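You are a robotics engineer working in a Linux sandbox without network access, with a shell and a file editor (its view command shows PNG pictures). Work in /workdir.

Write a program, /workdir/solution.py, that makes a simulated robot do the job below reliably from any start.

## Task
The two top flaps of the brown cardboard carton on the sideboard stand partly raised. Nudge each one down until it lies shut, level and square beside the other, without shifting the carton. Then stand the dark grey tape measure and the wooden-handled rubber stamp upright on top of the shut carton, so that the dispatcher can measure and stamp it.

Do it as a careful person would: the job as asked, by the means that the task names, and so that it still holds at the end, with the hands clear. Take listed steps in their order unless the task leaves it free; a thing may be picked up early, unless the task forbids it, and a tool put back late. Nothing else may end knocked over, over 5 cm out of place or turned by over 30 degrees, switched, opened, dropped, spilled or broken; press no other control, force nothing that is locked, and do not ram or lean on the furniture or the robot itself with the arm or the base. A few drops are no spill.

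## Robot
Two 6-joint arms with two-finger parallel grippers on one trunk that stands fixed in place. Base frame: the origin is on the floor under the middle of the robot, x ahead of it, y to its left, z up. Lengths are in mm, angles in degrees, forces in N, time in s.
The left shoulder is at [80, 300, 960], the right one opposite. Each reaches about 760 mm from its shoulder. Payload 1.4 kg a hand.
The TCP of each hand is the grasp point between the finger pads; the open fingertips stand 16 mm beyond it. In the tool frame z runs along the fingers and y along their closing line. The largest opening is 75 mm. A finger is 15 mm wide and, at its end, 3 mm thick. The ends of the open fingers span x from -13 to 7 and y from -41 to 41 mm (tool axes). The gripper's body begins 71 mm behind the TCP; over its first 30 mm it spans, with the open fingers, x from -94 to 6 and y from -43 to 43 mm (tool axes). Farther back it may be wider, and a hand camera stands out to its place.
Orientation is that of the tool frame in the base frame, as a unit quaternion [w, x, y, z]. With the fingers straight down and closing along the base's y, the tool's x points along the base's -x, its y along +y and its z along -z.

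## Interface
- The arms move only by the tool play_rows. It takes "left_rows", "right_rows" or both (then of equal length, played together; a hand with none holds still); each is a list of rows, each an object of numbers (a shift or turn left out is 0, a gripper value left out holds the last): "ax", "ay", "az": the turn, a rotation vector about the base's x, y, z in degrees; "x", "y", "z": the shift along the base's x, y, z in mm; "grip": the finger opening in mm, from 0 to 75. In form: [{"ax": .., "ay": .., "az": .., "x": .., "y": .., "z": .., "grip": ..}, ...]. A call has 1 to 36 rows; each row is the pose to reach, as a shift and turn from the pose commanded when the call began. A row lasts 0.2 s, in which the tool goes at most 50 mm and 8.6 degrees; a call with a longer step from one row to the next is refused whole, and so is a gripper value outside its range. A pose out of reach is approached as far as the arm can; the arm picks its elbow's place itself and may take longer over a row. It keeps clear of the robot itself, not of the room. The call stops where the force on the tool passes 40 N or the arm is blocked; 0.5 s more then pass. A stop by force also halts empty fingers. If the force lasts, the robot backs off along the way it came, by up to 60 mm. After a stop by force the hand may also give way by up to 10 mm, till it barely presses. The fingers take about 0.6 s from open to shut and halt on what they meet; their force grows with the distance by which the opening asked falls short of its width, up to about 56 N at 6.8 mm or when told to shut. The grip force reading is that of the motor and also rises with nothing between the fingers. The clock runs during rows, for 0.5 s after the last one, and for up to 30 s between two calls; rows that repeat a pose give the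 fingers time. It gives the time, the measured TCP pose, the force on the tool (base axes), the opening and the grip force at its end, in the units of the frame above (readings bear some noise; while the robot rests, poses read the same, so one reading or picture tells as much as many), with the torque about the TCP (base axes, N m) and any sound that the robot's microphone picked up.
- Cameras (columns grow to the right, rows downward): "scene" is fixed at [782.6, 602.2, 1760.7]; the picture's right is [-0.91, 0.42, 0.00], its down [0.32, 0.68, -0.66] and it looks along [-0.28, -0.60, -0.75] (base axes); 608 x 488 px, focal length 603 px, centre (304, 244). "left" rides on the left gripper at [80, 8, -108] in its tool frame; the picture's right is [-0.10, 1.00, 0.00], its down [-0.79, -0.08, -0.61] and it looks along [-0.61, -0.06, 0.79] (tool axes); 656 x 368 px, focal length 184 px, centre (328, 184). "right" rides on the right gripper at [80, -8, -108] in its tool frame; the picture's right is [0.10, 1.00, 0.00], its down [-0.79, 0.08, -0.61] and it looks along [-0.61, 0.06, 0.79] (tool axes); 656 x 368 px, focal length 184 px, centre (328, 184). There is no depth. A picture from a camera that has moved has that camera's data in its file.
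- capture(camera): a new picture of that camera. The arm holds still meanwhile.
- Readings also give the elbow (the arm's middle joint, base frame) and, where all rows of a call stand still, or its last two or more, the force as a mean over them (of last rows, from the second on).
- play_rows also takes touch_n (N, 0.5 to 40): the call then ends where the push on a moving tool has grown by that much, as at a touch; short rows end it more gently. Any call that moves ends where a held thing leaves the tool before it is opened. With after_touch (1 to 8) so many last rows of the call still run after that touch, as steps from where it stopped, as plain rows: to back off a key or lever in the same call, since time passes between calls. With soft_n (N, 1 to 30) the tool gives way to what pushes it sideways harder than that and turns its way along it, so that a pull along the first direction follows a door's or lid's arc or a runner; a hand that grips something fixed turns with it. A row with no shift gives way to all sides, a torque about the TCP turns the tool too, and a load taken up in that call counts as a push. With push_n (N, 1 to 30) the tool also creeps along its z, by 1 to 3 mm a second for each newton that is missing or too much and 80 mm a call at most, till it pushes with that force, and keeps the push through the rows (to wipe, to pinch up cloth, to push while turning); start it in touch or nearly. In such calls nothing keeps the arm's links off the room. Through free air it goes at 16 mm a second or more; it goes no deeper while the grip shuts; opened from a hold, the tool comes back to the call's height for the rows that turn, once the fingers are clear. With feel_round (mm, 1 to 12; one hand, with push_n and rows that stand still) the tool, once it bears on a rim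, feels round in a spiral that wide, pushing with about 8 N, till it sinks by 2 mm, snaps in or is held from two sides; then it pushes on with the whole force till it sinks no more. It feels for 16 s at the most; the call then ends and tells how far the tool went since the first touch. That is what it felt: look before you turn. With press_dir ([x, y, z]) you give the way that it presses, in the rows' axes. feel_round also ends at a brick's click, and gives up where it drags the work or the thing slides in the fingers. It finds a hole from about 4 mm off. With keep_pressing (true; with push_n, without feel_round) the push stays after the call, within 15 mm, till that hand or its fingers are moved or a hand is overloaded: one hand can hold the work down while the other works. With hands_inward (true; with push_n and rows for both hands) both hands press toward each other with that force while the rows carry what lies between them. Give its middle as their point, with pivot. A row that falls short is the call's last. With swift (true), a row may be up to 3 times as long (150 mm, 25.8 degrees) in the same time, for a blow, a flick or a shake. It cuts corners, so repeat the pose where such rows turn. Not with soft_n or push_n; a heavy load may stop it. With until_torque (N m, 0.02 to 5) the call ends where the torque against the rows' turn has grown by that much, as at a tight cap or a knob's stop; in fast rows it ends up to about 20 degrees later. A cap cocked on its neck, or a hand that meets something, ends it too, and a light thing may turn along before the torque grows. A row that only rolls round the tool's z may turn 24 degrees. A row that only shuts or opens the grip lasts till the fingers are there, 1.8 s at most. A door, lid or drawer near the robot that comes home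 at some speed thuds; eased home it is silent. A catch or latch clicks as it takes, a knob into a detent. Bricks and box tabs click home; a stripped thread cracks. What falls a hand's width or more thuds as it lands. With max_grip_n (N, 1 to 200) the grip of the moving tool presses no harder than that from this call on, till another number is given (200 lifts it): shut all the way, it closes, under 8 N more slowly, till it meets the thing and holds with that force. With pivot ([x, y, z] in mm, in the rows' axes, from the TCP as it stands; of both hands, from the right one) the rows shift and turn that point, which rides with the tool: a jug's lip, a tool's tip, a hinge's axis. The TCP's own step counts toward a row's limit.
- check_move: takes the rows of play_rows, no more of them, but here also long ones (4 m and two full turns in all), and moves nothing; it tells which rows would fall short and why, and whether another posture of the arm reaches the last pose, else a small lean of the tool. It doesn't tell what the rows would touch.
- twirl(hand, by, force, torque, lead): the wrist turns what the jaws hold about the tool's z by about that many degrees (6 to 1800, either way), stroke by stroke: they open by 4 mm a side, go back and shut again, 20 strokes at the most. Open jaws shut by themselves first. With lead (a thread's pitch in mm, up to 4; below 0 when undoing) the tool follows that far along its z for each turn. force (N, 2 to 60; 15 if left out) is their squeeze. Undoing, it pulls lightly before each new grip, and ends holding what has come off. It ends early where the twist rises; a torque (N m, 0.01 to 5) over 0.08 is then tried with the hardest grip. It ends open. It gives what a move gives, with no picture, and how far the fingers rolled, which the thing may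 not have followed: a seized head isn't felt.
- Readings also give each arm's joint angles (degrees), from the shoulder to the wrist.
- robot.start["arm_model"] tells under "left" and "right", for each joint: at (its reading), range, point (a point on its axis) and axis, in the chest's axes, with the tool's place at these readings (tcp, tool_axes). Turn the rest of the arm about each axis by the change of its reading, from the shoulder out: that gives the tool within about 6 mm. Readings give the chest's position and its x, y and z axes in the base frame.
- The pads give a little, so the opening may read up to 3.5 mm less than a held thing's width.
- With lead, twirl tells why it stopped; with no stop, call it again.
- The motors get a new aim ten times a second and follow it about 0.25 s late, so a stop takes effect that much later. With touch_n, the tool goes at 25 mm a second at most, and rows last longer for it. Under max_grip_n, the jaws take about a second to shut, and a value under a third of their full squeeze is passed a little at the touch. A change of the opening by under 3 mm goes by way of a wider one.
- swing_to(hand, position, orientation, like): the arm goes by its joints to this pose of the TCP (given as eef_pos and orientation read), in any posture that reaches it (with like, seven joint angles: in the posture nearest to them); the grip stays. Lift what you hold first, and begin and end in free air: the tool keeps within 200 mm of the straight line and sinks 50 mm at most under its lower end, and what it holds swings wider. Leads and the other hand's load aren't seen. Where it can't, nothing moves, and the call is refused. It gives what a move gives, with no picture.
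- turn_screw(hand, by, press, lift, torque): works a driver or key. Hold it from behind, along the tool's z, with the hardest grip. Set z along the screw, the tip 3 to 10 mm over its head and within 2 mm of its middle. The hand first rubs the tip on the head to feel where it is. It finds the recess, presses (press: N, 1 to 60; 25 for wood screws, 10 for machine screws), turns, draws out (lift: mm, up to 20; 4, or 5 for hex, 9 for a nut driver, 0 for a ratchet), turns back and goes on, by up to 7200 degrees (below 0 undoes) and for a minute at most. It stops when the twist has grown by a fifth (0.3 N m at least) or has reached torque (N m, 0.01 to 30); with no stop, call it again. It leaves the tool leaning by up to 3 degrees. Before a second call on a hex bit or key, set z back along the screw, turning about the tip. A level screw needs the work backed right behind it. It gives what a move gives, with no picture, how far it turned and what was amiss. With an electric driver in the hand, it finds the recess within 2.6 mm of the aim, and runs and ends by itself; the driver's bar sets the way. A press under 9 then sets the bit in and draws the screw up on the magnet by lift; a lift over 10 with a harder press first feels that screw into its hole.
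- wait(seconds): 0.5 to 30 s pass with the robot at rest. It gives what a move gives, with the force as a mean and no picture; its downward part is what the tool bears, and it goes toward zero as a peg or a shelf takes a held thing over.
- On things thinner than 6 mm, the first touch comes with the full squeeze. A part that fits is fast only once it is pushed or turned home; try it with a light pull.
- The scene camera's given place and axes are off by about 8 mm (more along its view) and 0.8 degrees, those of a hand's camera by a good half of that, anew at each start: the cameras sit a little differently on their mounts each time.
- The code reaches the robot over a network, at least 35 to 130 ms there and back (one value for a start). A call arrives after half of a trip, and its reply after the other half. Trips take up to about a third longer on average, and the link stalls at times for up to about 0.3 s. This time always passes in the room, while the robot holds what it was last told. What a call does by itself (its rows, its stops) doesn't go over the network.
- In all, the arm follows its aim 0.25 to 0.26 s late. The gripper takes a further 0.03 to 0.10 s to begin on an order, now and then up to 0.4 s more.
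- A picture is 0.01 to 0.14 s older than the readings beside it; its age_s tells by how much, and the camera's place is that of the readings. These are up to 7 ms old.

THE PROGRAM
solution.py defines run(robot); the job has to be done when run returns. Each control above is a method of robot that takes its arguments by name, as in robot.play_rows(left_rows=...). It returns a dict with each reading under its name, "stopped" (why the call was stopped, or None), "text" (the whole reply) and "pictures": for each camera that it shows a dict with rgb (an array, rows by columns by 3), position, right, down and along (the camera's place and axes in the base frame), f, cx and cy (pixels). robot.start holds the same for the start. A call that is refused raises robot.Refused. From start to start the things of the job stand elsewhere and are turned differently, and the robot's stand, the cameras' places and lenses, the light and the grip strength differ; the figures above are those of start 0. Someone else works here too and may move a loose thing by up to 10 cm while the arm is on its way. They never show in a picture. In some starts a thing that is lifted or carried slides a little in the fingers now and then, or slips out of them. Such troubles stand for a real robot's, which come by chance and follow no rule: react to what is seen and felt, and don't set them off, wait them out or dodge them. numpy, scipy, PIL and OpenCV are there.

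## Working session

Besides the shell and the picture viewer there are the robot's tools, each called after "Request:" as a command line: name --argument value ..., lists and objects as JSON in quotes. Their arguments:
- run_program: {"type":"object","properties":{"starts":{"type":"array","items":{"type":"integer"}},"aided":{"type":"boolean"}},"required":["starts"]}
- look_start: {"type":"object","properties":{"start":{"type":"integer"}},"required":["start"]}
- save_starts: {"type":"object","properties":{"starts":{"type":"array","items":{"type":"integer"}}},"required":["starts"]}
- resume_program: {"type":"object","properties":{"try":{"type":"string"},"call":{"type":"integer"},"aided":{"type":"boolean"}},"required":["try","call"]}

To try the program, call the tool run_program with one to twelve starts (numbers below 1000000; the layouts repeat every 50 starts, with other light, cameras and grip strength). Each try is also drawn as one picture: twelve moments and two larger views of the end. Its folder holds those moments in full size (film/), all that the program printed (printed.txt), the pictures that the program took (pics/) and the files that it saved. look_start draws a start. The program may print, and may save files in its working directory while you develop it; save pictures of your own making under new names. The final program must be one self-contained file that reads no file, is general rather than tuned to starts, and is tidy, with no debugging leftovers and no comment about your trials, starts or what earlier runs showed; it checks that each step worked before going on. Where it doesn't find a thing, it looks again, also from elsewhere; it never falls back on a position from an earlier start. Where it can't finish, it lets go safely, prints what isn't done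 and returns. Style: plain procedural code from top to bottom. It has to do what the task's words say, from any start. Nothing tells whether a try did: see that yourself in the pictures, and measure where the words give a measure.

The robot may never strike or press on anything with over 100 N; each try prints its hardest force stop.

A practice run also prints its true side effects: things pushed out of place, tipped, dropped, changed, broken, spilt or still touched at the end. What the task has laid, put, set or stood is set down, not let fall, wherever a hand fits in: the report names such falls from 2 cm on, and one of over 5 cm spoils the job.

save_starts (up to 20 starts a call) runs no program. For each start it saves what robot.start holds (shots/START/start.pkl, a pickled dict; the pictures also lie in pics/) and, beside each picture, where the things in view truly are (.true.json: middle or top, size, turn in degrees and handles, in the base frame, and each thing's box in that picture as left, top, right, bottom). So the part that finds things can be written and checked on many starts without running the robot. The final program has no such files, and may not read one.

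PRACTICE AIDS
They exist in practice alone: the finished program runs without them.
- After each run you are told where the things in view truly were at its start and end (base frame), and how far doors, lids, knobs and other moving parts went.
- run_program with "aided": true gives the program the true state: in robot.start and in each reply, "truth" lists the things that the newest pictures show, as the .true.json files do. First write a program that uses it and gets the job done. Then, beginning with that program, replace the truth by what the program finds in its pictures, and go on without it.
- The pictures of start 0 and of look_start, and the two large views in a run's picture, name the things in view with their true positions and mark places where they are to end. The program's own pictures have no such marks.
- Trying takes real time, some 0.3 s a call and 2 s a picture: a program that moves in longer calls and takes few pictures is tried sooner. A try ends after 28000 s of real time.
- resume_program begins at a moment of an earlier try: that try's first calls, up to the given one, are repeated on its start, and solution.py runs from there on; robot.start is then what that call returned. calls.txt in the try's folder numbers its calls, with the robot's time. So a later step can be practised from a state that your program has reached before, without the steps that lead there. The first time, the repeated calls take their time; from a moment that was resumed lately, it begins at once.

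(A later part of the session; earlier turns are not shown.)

View /workdir/runs/006_start5/film.png

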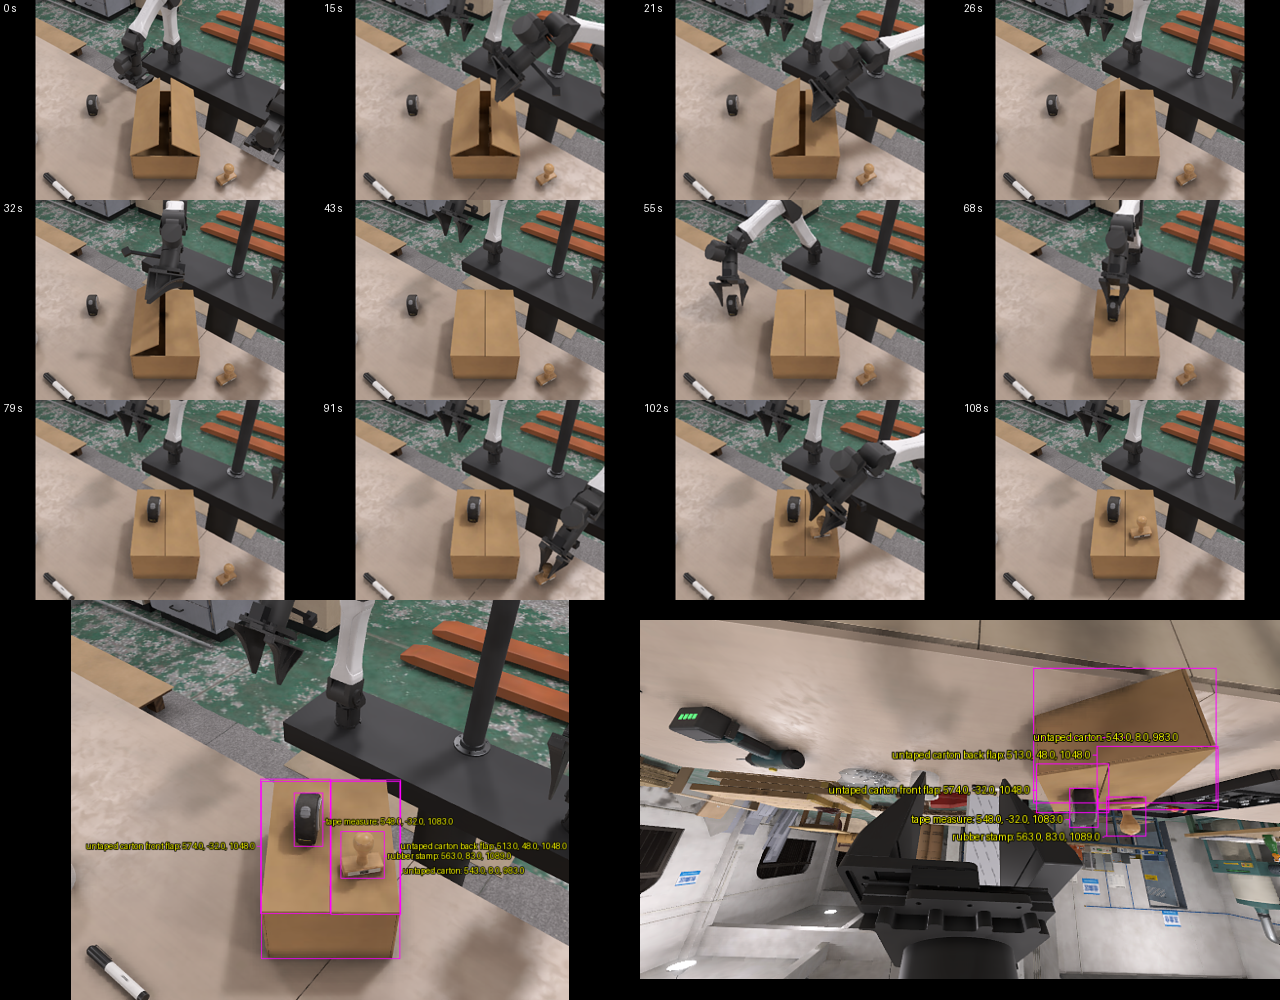

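```bash
cd /workdir; cut -c1-230 runs/006_start5/log.txt
```

```text
[  0   0.0] survey
[  0   0.0]   search_carton (30.00, 30.00)
[  0   0.0]     fit_flaps [552.    9.7 934.6  37.2  33.3  32.9] (50, 50, 6, 20, 10, 10) 0.40
[  0   0.0]     fit_flaps => ([551.    8.4 937.   37.2  33.3  32.8], [ 0.3 -1.1 -0. ], 0.77) cpu 0.3
[  0   0.0]   search_carton => ([551.    8.4 937.   37.2  33.3  32.8], [ 0.3 -1.1 -0. ], 0.77) cpu 0.6
[  0   0.0]   raise_hand left 134.50
[  1   2.8]     . l 8 -> [ 305.4  300.  1016.7] A(h127 t1 r127) F [-1.8 -0.2 -1.8] T [0.01, -0.04, -0.01] o 75.0 g 0.0  
[  1   2.8]   raise_hand => True cpu 0.0
[  1   2.8]   travel left [  9.1 -16.7  87.1  78.   79.7  16.2]
[  2   5.0]     . l 7 -> [ 304.4  322.  1122. ] A(h-10 t32 r0) F [2.7 0.6 3.4] T [0.01, 0.1, 0.0] o 75.0 g 0.1  
[  2   5.0]   travel => True cpu 0.1
[  3   5.0]   capture {'camera': 'left'} pic 1
[  3   5.0]   raise_hand right 135.60
[  4   7.3]     . r 8 -> [ 305.8 -300.2 1016.1] A(h-135 t0 r-135) F [-1.2  0.6 -2.4] T [-0.03, -0.08, -0.02] o 75.0 g 0.1  
[  4   7.3]   raise_hand => True cpu 0.0
[  4   7.3]   travel right [ -9.1 -16.7  87.1  78.  100.3 -16.2]
[  5   9.3]     . r 7 -> [ 304.7 -321.7 1122.1] A(h10 t32 r0) F [1.7 1.5 0. ] T [0.02, 0.05, -0.05] o 75.0 g 0.1  
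[  5   9.3]   travel => True cpu 0.1
[  6   9.3]   capture {'camera': 'right'} pic 2
[  6   9.3]   fit_flaps [547.4   8.9 920.   36.4  35.2  34.6] (30, 30, 6, 3, 10, 10)
[  6   9.3]   fit_flaps => ([562.2  23.4 939.3  37.2  32.8  33.3], [ 0.4 -0.6 -0. ], 0.53) cpu 0.3
[  6   9.3]   search_thing tape measure [547.4   8.9 920.   37.2  33.3  32.8] arr(6230, 3)
[  6   9.3]   search_thing => ([ 593.  -311.9  921.8   48.1   -0.1    0. ], 0.72) cpu 0.5
[  6   9.3]   search_thing rubber stamp [547.4   8.9 920.   37.2  33.3  32.8] arr(6230, 3)
[  6   9.3]   search_thing => ([540.1 244.9 915.6 161.9   0.3  -0.4], 0.63) cpu 0.9
[  6   9.3] survey => True cpu 2.7
[  6   9.3]    BELIEF [547.4   8.9 920.   37.2  33.3  32.8] {tape measure=[ 593.  -311.9  921.8   48.1   -0.1    0. ] rubber stamp=[540.1 244.9 915.6 161.9   0.3  -0.4]}
[  6   9.3]    TRUTH  carton [543.   8. 983.] y37 t0 | measure [ 583. -315.  953.] y39 t1 | stamp [536. 246. 959.] y157 t0 | 34.8 | 34.9
[  6   9.3] nudge_flap 4
[  6   9.3]   plan_nudge 4
[  6   9.3]   plan_nudge => (left, ([ 538.2   61.4 1162.6], A(h-29 t52 r55)), ([ 538.2   61.4 1086. ], A(h-29 t52 r55))) cpu 0.9
[  6   9.3]   travel left [-30.8  29.9  39.7  58.4  91.4  53.9]
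[  7  15.4]     . l 13 -> [ 536.    65.  1164.6] A(h-29 t52 r54) F [-6.5  5.3 -7.1] T [-0.08, 0.04, -0.04] o 75.0 g 0.0  
[  7  15.4]   travel => True cpu 0.1
[  8  15.4]   capture {'camera': 'scene'} pic 3
[  8  15.4]   check_carton {}
[  8  15.4]     fit_flaps [547.4   8.9 920.   37.2  33.3  32.8] (10, 10, 0.10, 3, 10, 10) 0.01
[  8  15.4]     fit_flaps => ([547.6   9.  920.   37.2  33.2  32.9], [-0.  0. -0.], 0.75) cpu 0.3
[  8  15.4]   check_carton => True cpu 0.3
[  8  15.4]      BELIEF [547.6   9.  920.   37.2  33.2  32.9] {tape measure=[ 593.  -311.9  921.8   48.1   -0.1    0. ] rubber stamp=[540.1 244.9 915.6 161.9   0.3  -0.4]}
[  8  15.4]      TRUTH  carton [543.   8. 983.] y37 t0 | measure [ 583. -315.  953.] y39 t1 | stamp [536. 246. 959.] y157 t0 | 34.8 | 34.9
[  9  18.2]   . l 9 -> [ 540.9   60.2 1088.8] A(h-29 t52 r55) F [-0.3  0.7 -0.5] T [-0.05, -0.01, -0.05] o 75.0 g 0.1  
[  9  18.2]   lower_to_rest left 1060.99 2
[ 10  19.1]     . l 2 -> [ 540.7   60.6 1083.5] A(h-29 t52 r55) F [ 4.6 -2.4  3.4] T [0.01, 0.14, -0.02] o 75.0 g 0.1  ['heard: thud']
[ 11  20.1]     . l 2 -> [ 541.5   59.8 1083.8] A(h-29 t53 r55) F [ 6.4 -4.9  5. ] T [-0.01, 0.17, 0.0] o 74.9 g 0.1  
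[ 12  21.1]     . l 2 -> [ 543.9   58.7 1083.2] A(h-29 t54 r55) F [ 4.8 -1.4  4.1] T [-0.02, 0.02, -0.08] o 74.9 g 0.1  
[ 12  21.1]   lower_to_rest => True cpu 0.0
[ 13  22.8]   . l 6 -> [ 537.3   63.8 1165.8] A(h-29 t53 r55) F [-6.3  3.7 -5.2] T [-0.1, -0.07, -0.02] o 75.0 g 0.1  
[ 13  22.8]   park left
[ 13  22.8]     travel left [  0. -12.  80.  75.  90.   0.]
[ 14  26.3]       . l 14 -> [ 343.1  300.1 1147.7] A(h0 t37 r1) F [2.4 0.  4. ] T [0.01, -0.02, -0.02] o 75.0 g 0.0  
[ 14  26.3]     travel => True cpu 0.1
[ 14  26.3]   park => True cpu 0.1
[ 14  26.3] nudge_flap => None cpu 1.5
[ 15  26.3] capture {'camera': 'scene'} pic 4
[ 15  26.3] check_carton {}
[ 15  26.3]   fit_flaps [547.6   9.  920.   37.2   0.   32.9] (10, 10, 0.10, 3, 10, 10) 0.01
[ 15  26.3]   fit_flaps => ([548.2   8.8 920.   37.1  -1.2  32. ], [-0.  0. -0.], 0.82) cpu 0.3
[ 15  26.3] check_carton => True cpu 0.3
[ 15  26.3]    BELIEF [548.2   8.8 920.   37.1  -1.2  32. ] {tape measure=[ 593.  -311.9  921.8   48.1   -0.1    0. ] rubber stamp=[540.1 244.9 915.6 161.9   0.3  -0.4]}
[ 15  26.3]    TRUTH  carton [543.   8. 983.] y37 t0 | measure [ 583. -315.  953.] y39 t1 | stamp [536. 246. 959.] y157 t0 | 34.8 | -0.0
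[ 15  26.3] nudge_flap 5
[ 15  26.3]   plan_nudge 5
[ 15  26.3]   plan_nudge => (right, ([ 581.5  -19.  1167.1], A(h28 t56 r-95)), ([ 581.5  -19.  1092.4], A(h28 t56 r-95))) cpu 0.8
[ 15  26.3]   travel right [ 33.9  35.7  38.7  49.8  85.  -91.6]
[ 16  31.9]     . r 19 -> [ 579.7  -22.8 1168.8] A(h28 t56 r-94) F [-8.3 -7.  -6.9] T [0.03, 0.09, 0.04] o 75.0 g 0.1  
[ 16  31.9]   travel => True cpu 0.1
[ 17  31.9]   capture {'camera': 'scene'} pic 5
[ 17  31.9]   check_carton {}
[ 17  31.9]     fit_flaps [548.2   8.8 920.   37.1  -1.2  32. ] (10, 10, 0.10, 3, 10, 10) 0.01
[ 17  31.9]     fit_flaps => ([548.    9.1 920.   37.1  -1.1   0.1], [-0.  0.  0.], 0.81) cpu 0.4
[ 17  31.9]   check_carton => True cpu 0.4
[ 17  31.9]      BELIEF [548.    9.1 920.   37.1  -1.1   0.1] {tape measure=[ 593.  -311.9  921.8   48.1   -0.1    0. ] rubber stamp=[540.1 244.9 915.6 161.9   0.3  -0.4]}
[ 17  31.9]      TRUTH  carton [543.   8. 983.] y37 t0 | measure [ 583. -315.  953.] y39 t1 | stamp [536. 246. 959.] y157 t0 | 34.8 | -0.0
[ 18  34.5]   . r 8 -> [ 584.3  -18.8 1101.2] A(h28 t57 r-95) F [6.  3.7 4.1] T [-0.02, 0.07, -0.01] o 75.0 g 0.1  ['heard: thud']
[ 18  34.5]   lower_to_rest right 1067.40 2
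[ 19  35.5]     . r 2 -> [ 584.8  -18.3 1101.3] A(h28 t58 r-94) F [5.7 2.6 3.6] T [0.02, 0.14, -0.02] o 74.9 g 0.1  
[ 20  36.5]     . r 2 -> [ 586.1  -17.7 1101.1] A(h28 t59 r-95) F [4.1 1.6 4.4] T [0.02, 0.1, 0.04] o 74.9 g 0.0  
[ 20  36.5]   lower_to_rest => True cpu 0.0
[ 21  38.2]   . r 6 -> [ 581.4  -21.4 1172.6] A(h28 t57 r-95) F [-6.2 -4.9 -6.2] T [0.03, -0.05, 0.02] o 75.0 g 0.0  
[ 21  38.2]   park right
[ 21  38.2]     travel right [ -0. -12.  80.  75.  90.   0.]
[ 22  43.0]       . r 20 -> [ 340.9 -300.3 1147.8] A(h-0 t37 r-1) F [4.  1.6 6.1] T [-0.05, 0.07, 0.02] o 75.0 g 0.1  
[ 22  43.0]     travel => True cpu 0.1
[ 22  43.0]   park => True cpu 0.1
[ 22  43.0] nudge_flap => None cpu 1.4
[ 23  43.0] capture {'camera': 'scene'} pic 6
[ 23  43.0] check_carton {}
[ 23  43.0]   fit_flaps [548.    9.1 920.   37.1  -1.1   0. ] (10, 10, 0.10, 3, 10, 10) 0.01
[ 23  43.0]   fit_flaps => ([548.1  10.5 920.   37.4  -0.4  -0.2], [-0.  0.  0.], 0.79) cpu 0.4
[ 23  43.0] check_carton => True cpu 0.4
[ 23  43.0]    BELIEF [548.1  10.5 920.   37.4  -0.4  -0.2] {tape measure=[ 593.  -311.9  921.8   48.1   -0.1    0. ] rubber stamp=[540.1 244.9 915.6 161.9   0.3  -0.4]}
[ 23  43.0]    TRUTH  carton [543.   8. 983.] y37 t0 | measure [ 583. -315.  953.] y39 t1 | stamp [536. 246. 959.] y157 t0 | -0.0 | -0.0
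[ 23  43.0] stand_on_carton tape measure
[ 23  43.0]   approach tape measure
[ 23  43.0]     plan_grasp tape measure
[ 23  43.0]     plan_grasp => {cost=3.62 hand=right heading=48.07 tilt=54.00 height=45.00 opening=75.00 direct=True} cpu 0.4
[ 23  43.0]     travel right [-20.5  30.3  63.1  59.9 138.9 -56.3]
[ 24  46.5]       . r 10 -> [ 537.3 -370.8 1037.1] A(h48 t54 r-0) F [ 3.5 -2.1  2.6] T [-0.05, 0.12, -0.09] o 75.0 g 0.0  
[ 24  46.5]     travel => True cpu 0.1
[ 24  46.5]     find_near right tape measure 120.00
[ 25  46.5]       capture {'camera': 'right'} pic 7
[ 25  46.5]       search_thing tape measure [548.1  10.5 920.   37.4  -0.4  -0.2] arr(3267, 3)
[ 25  46.5]       search_thing => ([ 579.6 -317.3  923.4   40.8   -0.    -0. ], 0.75) cpu 0.3
[ 25  46.5]     find_near => R[0.1 1.3 0.3] cpu 0.3
[ 25  46.5]        BELIEF [548.1  10.5 920.   37.4  -0.4  -0.2] {tape measure=[ 579.6 -317.3  923.4   40.8   -0.    -0. ] rubber stamp=[540.1 244.9 915.6 161.9   0.3  -0.4]}
[ 25  46.5]        TRUTH  carton [543.   8. 983.] y37 t0 | measure [ 583. -315.  953.] y39 t1 | stamp [536. 246. 959.] y157 t0 | -0.0 | -0.0
[ 25  46.5]     plan_grasp tape measure
[ 25  46.5]     plan_grasp => {cost=3.35 hand=right heading=40.82 tilt=54.00 height=45.00 opening=75.00 direct=True} cpu 0.4
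[ 25  46.5]     settle right [ 549.3 -343.5 1001.9] A(h40 t55 r-1) 4.00
[ 26  48.8]       . r 5 -> [ 548.7 -344.7  997.8] A(h41 t55 r-1) F [ 1.  -0.4  0.9] T [0.03, 0.07, 0.05] o 75.0 g 0.0  
[ 27  49.8]       . r 2 -> [ 549.6 -344.  1000.7] A(h40 t55 r-1) F [ 8.3 -4.7  2.7] T [0.08, 0.01, 0.08] o 75.0 g 0.2  
[ 27  49.8]     settle => True cpu 0.0
[ 27  49.8]     find_near right tape measure 20.00
[ 28  49.8]       capture {'camera': 'right'} pic 8
[ 28  49.8]       search_thing tape measure [548.1  10.5 920.   37.4  -0.4  -0.2] arr(363, 3)
[ 28  49.8]       search_thing => ([ 577.7 -320.   928.2   36.     0.2   -0.1], 0.79) cpu 0.1
[ 28  49.8]     find_near => R[ 0.1  1.8 -0.1] cpu 0.2
[ 28  49.8]        BELIEF [548.1  10.5 920.   37.4  -0.4  -0.2] {tape measure=[ 577.7 -320.   928.2   36.     0.2   -0.1] rubber stamp=[540.1 244.9 915.6 161.9   0.3  -0.4]}
[ 28  49.8]        TRUTH  carton [543.   8. 983.] y37 t0 | measure [ 583. -315.  953.] y39 t1 | stamp [536. 246. 959.] y157 t0 | -0.0 | -0.0
[ 28  49.8]     settle right [ 577.7 -320.   973.2] A(h40 t55 r-1) 2.50
[ 29  51.6]       . r 5 -> [ 575.2 -321.   978.8] A(h40 t56 r-2) F [ 1.  -1.2  1.6] T [0.05, 0.03, 0.1] o 75.0 g 0.1  
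[ 30  52.6]       . r 2 -> [ 578.  -320.9  974.5] A(h40 t56 r-2) F [-1.5 -0.5  1. ] T [0.01, 0.07, 0.05] o 75.0 g 0.1  
[ 30  52.6]     settle => True cpu 0.0
[ 30  52.6]     find_near right tape measure 20.00
[ 31  52.6]       capture {'camera': 'right'} pic 9
[ 31  52.6]       search_thing tape measure [548.1  10.5 920.   37.4  -0.4  -0.2] arr(363, 3)
[ 31  52.6]       search_thing => ([ 583.6 -314.1  922.7   35.3   -0.2   -0.2], 0.75) cpu 0.2
[ 31  52.6]     find_near => R[-0.4  0.6  1.5] cpu 0.2
[ 31  52.6]        BELIEF [548.1  10.5 920.   37.4  -0.4  -0.2] {tape measure=[ 583.6 -314.1  922.7   35.3   -0.2   -0.2] rubber stamp=[540.1 244.9 915.6 161.9   0.3  -0.4]}
[ 31  52.6]        TRUTH  carton [543.   8. 983.] y37 t0 | measure [ 583. -315.  953.] y39 t1 | stamp [536. 246. 959.] y157 t0 | -0.0 | -0.0
[ 32  53.8]     . r 2 -> [ 581.6 -313.7  964. ] A(h40 t55 r-0) F [-6.7  0.7 -1.9] T [0.02, -0.04, 0.06] o 75.0 g 0.0  
[ 33  54.8]     . r 2 -> [ 584.7 -314.1  967.2] A(h40 t55 r-0) F [-5.3  1.2 -1. ] T [-0.02, -0.04, 0.07] o 75.0 g 0.1  
[ 33  54.8]   approach => {cost=3.35 hand=right heading=40.82 tilt=54.00 height=45.00 opening=75.00 direct=True skew=R[-0.4  0.6  1.5]} cpu 1.6
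[ 33  54.8]   grip right 0.00 40
[ 34  57.5]     . r 2 -> [ 584.9 -313.8  967. ] A(h39 t55 r-0) F [-2.1  0.5  1. ] T [-0.04, 0.07, 0.01] o 31.8 g 36.0  
[ 34  57.5]   grip => 31.80 cpu 0.0
[ 34  57.5]   hold_of right tape measure R[-0.4  0.6  1.5]
[ 34  57.5]   hold_of => ([36.6  0.8 25.1], A(h180 t54 r174)) cpu 0.0
[ 34  57.5]   carry_to_carton {cost=3.35 hand=right heading=40.82 tilt=54.00 height=45.00 opening=75.00 direct=True skew=R[-0.4  0.6  1.5]} tape measure ([36.6  0.8 25.1], A(h180 t54 r174))
[ 34  57.5]     raise_hand right 35.00
[ 35  58.7]       . r 3 -> [ 579.4 -314.   986.9] A(h40 t53 r2) F [-6.  -0.1 -4.6] T [0.04, -0.08, 0.08] o 31.8 g 35.7  
[ 35  58.7]     raise_hand => True cpu 0.0
[ 35  58.7]     travel right [28.8 38.4 30.5 57.  90.1 -0.2] (tape measure, arr(19, 3))
[ 36  62.4]       . r 14 -> [ 547.3  -32.7 1118.4] A(h29 t51 r-0) F [-9.4 -6.  -8.4] T [0.09, -0.11, 0.07] o 31.8 g 35.5  
[ 36  62.4]     travel => True cpu 0.1
[ 37  62.4]     capture {'camera': 'right'} pic 10
[ 37  62.4]     set_down right tape measure ([36.6  0.8 25.1], A(h180 t54 r174)) [ 549.1  -30.3 1050. ] A(h29 t54 r-0) R[-1.6  1.3  0. ]
[ 37  62.4]       settle right [ 550.4  -30.3 1116.3] A(h29 t56 r1) 5.00
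[ 38  63.7]         . r 3 -> [ 549.1  -31.8 1102.4] A(h29 t53 r0) F [8.  4.  3.7] T [-0.12, 0.01, -0.01] o 31.8 g 35.7  
[ 39  64.7]         . r 2 -> [ 547.9  -32.5 1104.3] A(h29 t53 r1) F [ -9.8  -5.8 -10.2] T [0.07, -0.1, -0.01] o 31.8 g 36.0  
[ 40  65.6]         . r 2 -> [ 549.2  -30.5 1109.7] A(h29 t54 r1) F [-3.6 -2.3 -5.8] T [-0.04, -0.03, 0.01] o 31.8 g 35.9  
[ 41  66.7]         . r 2 -> [ 552.3  -28.2 1106.2] A(h30 t55 r1) F [11.8  7.1  4.6] T [0.01, 0.11, -0.01] o 31.8 g 36.0  
[ 42  67.7]         . r 2 -> [ 550.4  -29.9 1105.8] A(h30 t55 r1) F [9.2 5.6 1.9] T [-0.04, 0.07, 0.0] o 31.8 g 36.2  
[ 42  67.7]       settle => True cpu 0.0
[ 43  69.6]       . r 7 -> [ 549.6  -29.7 1100.3] A(h30 t56 r1) F [-2.2 -1.3  0.5] T [-0.11, 0.2, -0.03] o 31.8 g 36.2  
[ 43  69.6]       lower_to_rest right 1064.35 1
[ 44  70.6]         . r 2 -> [ 549.8  -29.8 1100.5] A(h30 t57 r1) F [3.9 1.9 7.1] T [-0.16, 0.4, 0.03] o 31.8 g 35.8  
[ 44  70.6]       lower_to_rest => True cpu 0.0
[ 44  70.6]       let_go right tape measure ([36.6  0.8 25.1], A(h180 t54 r174)) R[-1.6  1.3  0. ]
[ 44  70.6]         grip right [35.3 38.8 45.8 61.8]
[ 45  73.2]           . r 5 -> [ 549.5  -29.5 1100.8] A(h30 t57 r1) F [ 0.  -0.2  0.6] T [0.0, -0.04, 0.01] o 61.8 g 0.0  
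[ 45  73.2]         grip => 61.80 cpu 0.0
[ 46  75.2]         . r 7 -> [ 516.9  -47.  1125.1] A(h30 t55 r1) F [-3.8 -2.8 -5.6] T [0.1, -0.07, 0.02] o 61.8 g 0.1  
[ 47  76.5]         . r 4 -> [ 482.4  -66.6 1163.9] A(h30 t56 r1) F [ 1.9 -0.4 -0.4] T [0.08, -0.08, 0.08] o 61.8 g 0.1  
[ 47  76.5]       let_go => None cpu 0.0
[ 47  76.5]          BELIEF [548.1  10.5 920.   37.4  -0.4  -0.2] {tape measure=[ 548.8  -29.4 1056.1   23.5    0.     0. ] rubber stamp=[540.1 244.9 915.6 161.9   0.3  -0.4]}
[ 47  76.5]          TRUTH  carton [543.   8. 983.] y37 t0 | measure [ 548.  -32. 1083.] y30 t1 | stamp [536. 246. 959.] y157 t0 | -0.0 | -0.0
[ 47  76.5]     set_down => True cpu 0.1
[ 47  76.5]   carry_to_carton => True cpu 0.5
[ 47  76.5]   find_near right tape measure 40.00
[ 48  76.5]     capture {'camera': 'right'} pic 11
[ 48  76.5]     search_thing tape measure [548.1  10.5 920.   37.4  -0.4  -0.2] arr(1323, 3)
[ 48  76.5]     search_thing => ([ 546.5  -30.6 1057.3   24.    -0.5    0.1], 0.78) cpu 0.2
[ 48  76.5]   find_near => R[-1.7  1.   0.3] cpu 0.2
[ 48  76.5]      BELIEF [548.1  10.5 920.   37.4  -0.4  -0.2] {tape measure=[ 546.5  -30.6 1057.3   24.    -0.5    0.1] rubber stamp=[540.1 244.9 915.6 161.9   0.3  -0.4]}
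[ 48  76.5]      TRUTH  carton [543.   8. 983.] y37 t0 | measure [ 548.  -32. 1083.] y30 t1 | stamp [536. 246. 959.] y157 t0 | -0.0 | -0.0
[ 48  76.5]   park left
[ 48  76.5]     travel left [  0. -12.  80.  75.  90.   0.]
[ 48  76.5]     travel => True cpu 0.0
[ 48  76.5]   park => True cpu 0.0
[ 48  76.5]   park right
[ 48  76.5]     travel right [ -0. -12.  80.  75.  90.   0.]
[ 49  79.1]       . r 8 -> [ 343.2 -296.5 1149.3] A(h0 t37 r-0) F [2.5 2.1 3.9] T [0.04, 0.0, -0.04] o 61.8 g 0.0  
[ 49  79.1]     travel => True cpu 0.1
[ 49  79.1]   park => True cpu 0.1
[ 49  79.1] stand_on_carton => None cpu 2.4
[ 49  79.1] stand_on_carton rubber stamp
[ 49  79.1]   approach rubber stamp
[ 49  79.1]     plan_grasp rubber stamp
[ 49  79.1]     plan_grasp => {cost=0.53 hand=left heading=-6.55 tilt=57.00 height=54.00 opening=75.00 direct=True} cpu 0.5
[ 49  79.1]     travel left [ -6.5  -9.9 119.3  13.6  90.   -0. ]
[ 50  81.5]       . l 6 -> [ 459.3  254.6 1031.6] A(h-7 t57 r-0) F [-2.6  2.3  0. ] T [0.0, 0.1, -0.06] o 75.0 g 0.1  
[ 50  81.5]     travel => True cpu 0.1
[ 50  81.5]     find_near left rubber stamp 120.00
[ 51  81.5]       capture {'camera': 'left'} pic 12
[ 51  81.5]       search_thing rubber stamp [548.1  10.5 920.   37.4  -0.4  -0.2] arr(3267, 3)
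[ 51  81.5]       search_thing => ([545.7 240.8 905.1 -21.    0.    0. ], 0.76) cpu 0.5
[ 51  81.5]     find_near => R[ 0.8 -2.5 -0.3] cpu 0.6
[ 51  81.5]        BELIEF [548.1  10.5 920.   37.4  -0.4  -0.2] {tape measure=[ 546.5  -30.6 1057.3   24.    -0.5    0.1] rubber stamp=[545.7 240.8 905.1 -21.    0.    0. ]}
[ 51  81.5]        TRUTH  carton [543.   8. 983.] y37 t0 | measure [ 548.  -32. 1083.] y30 t1 | stamp [536. 246. 959.] y157 t0 | -0.0 | -0.0
[ 51  81.5]     plan_grasp rubber stamp
[ 51  81.5]     plan_grasp => {cost=1.94 hand=left heading=-6.95 tilt=54.00 height=54.00 opening=75.00 direct=True} cpu 0.5
[ 51  81.5]     settle left [506.  245.6 988.1] A(h-7 t52 r-1) 4.00
[ 52  84.4]       . l 6 -> [502.  247.6 985.7] A(h-7 t51 r-1) F [-4.7  0.3 -0.1] T [0.02, 0.08, 0.06] o 75.0 g 0.1  
[ 53  85.4]       . l 2 -> [506.8 246.3 989.9] A(h-7 t52 r-1) F [-3.7  1.  -1.4] T [-0.01, -0.04, -0.02] o 75.0 g 0.1  
[ 53  85.4]     settle => True cpu 0.0
[ 53  85.4]     find_near left rubber stamp 20.00
[ 54  85.4]       capture {'camera': 'left'} pic 13
[ 54  85.4]       search_thing rubber stamp [548.1  10.5 920.   37.4  -0.4  -0.2] arr(363, 3)
[ 54  85.4]       search_thing => ([541.4 240.9 906.4 159.1  -0.2   0.1], 0.74) cpu 0.2
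[ 54  85.4]     find_near => R[ 0.6 -2.3 -0.1] cpu 0.3
[ 54  85.4]        BELIEF [548.1  10.5 920.   37.4  -0.4  -0.2] {tape measure=[ 546.5  -30.6 1057.3   24.    -0.5    0.1] rubber stamp=[541.4 240.9 906.4 159.1  -0.2   0.1]}
[ 54  85.4]        TRUTH  carton [543.   8. 983.] y37 t0 | measure [ 548.  -32. 1083.] y30 t1 | stamp [536. 246. 959.] y157 t0 | -0.0 | -0.0
[ 54  85.4]     settle left [541.4 240.9 960.4] A(h-8 t52 r-1) 2.50
[ 55  87.3]       . l 5 -> [537.7 242.3 958.7] A(h-7 t51 r-1) F [-5.9  1.4 -0.4] T [0.03, 0.11, -0.01] o 75.0 g 0.1  
[ 56  88.2]       . l 2 -> [541.7 241.7 960.2] A(h-7 t51 r-1) F [-2.3  0.5 -0.4] T [-0.01, 0.05, 0.02] o 75.0 g 0.1  
[ 56  88.2]     settle => True cpu 0.0
[ 56  88.2]     find_near left rubber stamp 20.00
[ 57  88.2]       capture {'camera': 'left'} pic 14
[ 57  88.2]       search_thing rubber stamp [548.1  10.5 920.   37.4  -0.4  -0.2] arr(363, 3)
[ 57  88.2]       search_thing => ([541.  240.6 907.5 160.1   0.    0.3], 0.69) cpu 0.3
[ 57  88.2]     find_near => R[ 0.5 -2.3  0.3] cpu 0.3
[ 57  88.2]        BELIEF [548.1  10.5 920.   37.4  -0.4  -0.2] {tape measure=[ 546.5  -30.6 1057.3   24.    -0.5    0.1] rubber stamp=[541.  240.6 907.5 160.1   0.    0.3]}
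[ 57  88.2]        TRUTH  carton [543.   8. 983.] y37 t0 | measure [ 548.  -32. 1083.] y30 t1 | stamp [536. 246. 959.] y157 t0 | -0.0 | -0.0
[ 57  88.2]   approach => {cost=1.94 hand=left heading=-6.95 tilt=54.00 height=54.00 opening=75.00 direct=True skew=R[ 0.5 -2.3  0.3]} cpu 2.4
[ 57  88.2]   grip left 0.00 40
[ 58  91.2]     . l 2 -> [543.9 241.  962.5] A(h-8 t52 r-1) F [-1.   0.2 -0.6] T [-0.03, 0.0, -0.05] o 28.9 g 35.4  
[ 58  91.2]   grip => 28.90 cpu 0.0
[ 58  91.2]   hold_of left rubber stamp R[ 0.5 -2.3  0.3]
[ 58  91.2]   hold_of => ([46.3 -0.7 29.7], A(h-180 t54 r-13)) cpu 0.0
[ 58  91.2]   carry_to_carton {cost=1.94 hand=left heading=-6.95 tilt=54.00 height=54.00 opening=75.00 direct=True skew=R[ 0.5 -2.3  0.3]} rubber stamp ([46.3 -0.7 29.7], A(h-180 t54 r-13))
[ 58  91.2]     raise_hand left 35.00
[ 59  92.4]       . l 3 -> [544.3 241.8 983.6] A(h-7 t51 r-1) F [ 1.2 -0.2 -4.1] T [0.02, -0.11, 0.01] o 28.9 g 35.6  
[ 59  92.4]     raise_hand => True cpu 0.0
[ 59  92.4]     travel left [-23.1  37.2  30.8  56.7  89.9  -0.1] (rubber stamp, arr(46, 3))
[ 60  95.9]       . l 13 -> [ 570.6   85.  1141.8] A(h-23 t55 r-0) F [ 8.4 -3.   5. ] T [0.03, 0.12, 0.07] o 29.0 g 31.5  
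[ 60  95.9]     travel => True cpu 0.1
[ 61  95.9]     capture {'camera': 'left'} pic 15
[ 61  95.9]     set_down left rubber stamp ([46.3 -0.7 29.7], A(h-180 t54 r-13)) [ 569.1   81.9 1050. ] A(h-23 t54 r-0) R[ 0.2 -2.6 -0.3]
[ 61  95.9]       settle left [ 572.    81.4 1127. ] A(h-24 t52 r-2) 5.00
[ 62  97.1]         . l 3 -> [ 571.8   83.3 1124.4] A(h-23 t51 r-1) F [ 4.5 -1.4  3.1] T [0.03, 0.05, -0.01] o 29.0 g 31.2  
[ 62  97.1]       settle => True cpu 0.0
[ 63  98.5]       . l 4 -> [ 572.8   82.3 1098.5] A(h-24 t51 r-1) F [ 6.4 -3.   3.3] T [0.04, 0.03, 0.0] o 29.0 g 31.2  
[ 63  98.5]       lower_to_rest left 1074.96 1
[ 64  99.5]         . l 2 -> [ 573.7   81.9 1097.6] A(h-23 t52 r-1) F [ 5.5 -2.4  3.6] T [0.05, 0.06, 0.02] o 29.0 g 31.4  
[ 64  99.5]       lower_to_rest => True cpu 0.0
[ 64  99.5]       let_go left rubber stamp ([46.3 -0.7 29.7], A(h-180 t54 r-13)) R[ 0.2 -2.6 -0.3]
[ 64  99.5]         grip left [32.5 36.  43.  59. ]
[ 65 102.3]           . l 5 -> [ 573.9   82.2 1097.3] A(h-23 t52 r-1) F [ 1.1 -0.4  0.1] T [-0.01, 0.01, 0.02] o 59.0 g 0.0  
[ 65 102.3]         grip => 59.00 cpu 0.0
[ 66 103.9]         . l 5 -> [ 539.6   97.6 1123.9] A(h-23 t52 r-1) F [ 4.8 -2.1  3.1] T [-0.03, -0.09, 0.03] o 59.0 g 0.1  
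[ 67 105.4]         . l 4 -> [ 500.6  113.8 1151. ] A(h-23 t52 r-1) F [-1.8  0.2 -2.9] T [-0.03, -0.11, -0.01] o 59.0 g 0.0  
[ 67 105.4]       let_go => None cpu 0.0
[ 67 105.4]          BELIEF [548.1  10.5 920.   37.4  -0.4  -0.2] {tape measure=[ 546.5  -30.6 1057.3   24.    -0.5    0.1] rubber stamp=[ 570.5   82.8 1042.7  143.7    0.     0. ]}
[ 67 105.4]          TRUTH  carton [543.   8. 983.] y37 t0 | measure [ 548.  -32. 1083.] y30 t1 | stamp [ 563.   83. 1089.] y138 t0 | -0.0 | -0.0
[ 67 105.4]     set_down => True cpu 0.0
[ 67 105.4]   carry_to_carton => True cpu 0.4
[ 67 105.4]   find_near left rubber stamp 40.00
[ 68 105.4]     capture {'camera': 'left'} pic 16
[ 68 105.4]     search_thing rubber stamp [548.1  10.5 920.   37.4  -0.4  -0.2] arr(1323, 3)
[ 68 105.4]     search_thing => ([ 568.9   80.2 1035.6  175.2   -0.1   -0.1], 0.58) cpu 0.3
[ 68 105.4]   find_near => R[ 0.4 -2.4 -0.2] cpu 0.4
[ 68 105.4]      BELIEF [548.1  10.5 920.   37.4  -0.4  -0.2] {tape measure=[ 546.5  -30.6 1057.3   24.    -0.5    0.1] rubber stamp=[ 568.9   80.2 1035.6  175.2   -0.1   -0.1]}
[ 68 105.4]      TRUTH  carton [543.   8. 983.] y37 t0 | measure [ 548.  -32. 1083.] y30 t1 | stamp [ 563.   83. 1089.] y138 t0 | -0.0 | -0.0
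[ 68 105.4]   park left
[ 68 105.4]     travel left [  0. -12.  80.  75.  90.   0.]
[ 69 108.2]       . l 8 -> [ 344.3  300.  1149.6] A(h-0 t37 r0) F [ 3.5 -2.   4.9] T [0.0, 0.0, 0.04] o 59.0 g 0.1  
[ 69 108.2]     travel => True cpu 0.1
[ 69 108.2]   park => True cpu 0.1
[ 69 108.2]   park right
[ 69 108.2]     travel right [ -0. -12.  80.  75.  90.   0.]
[ 69 108.2]     travel => True cpu 0.0
[ 69 108.2]   park => True cpu 0.0
[ 69 108.2] stand_on_carton => None cpu 3.3
```

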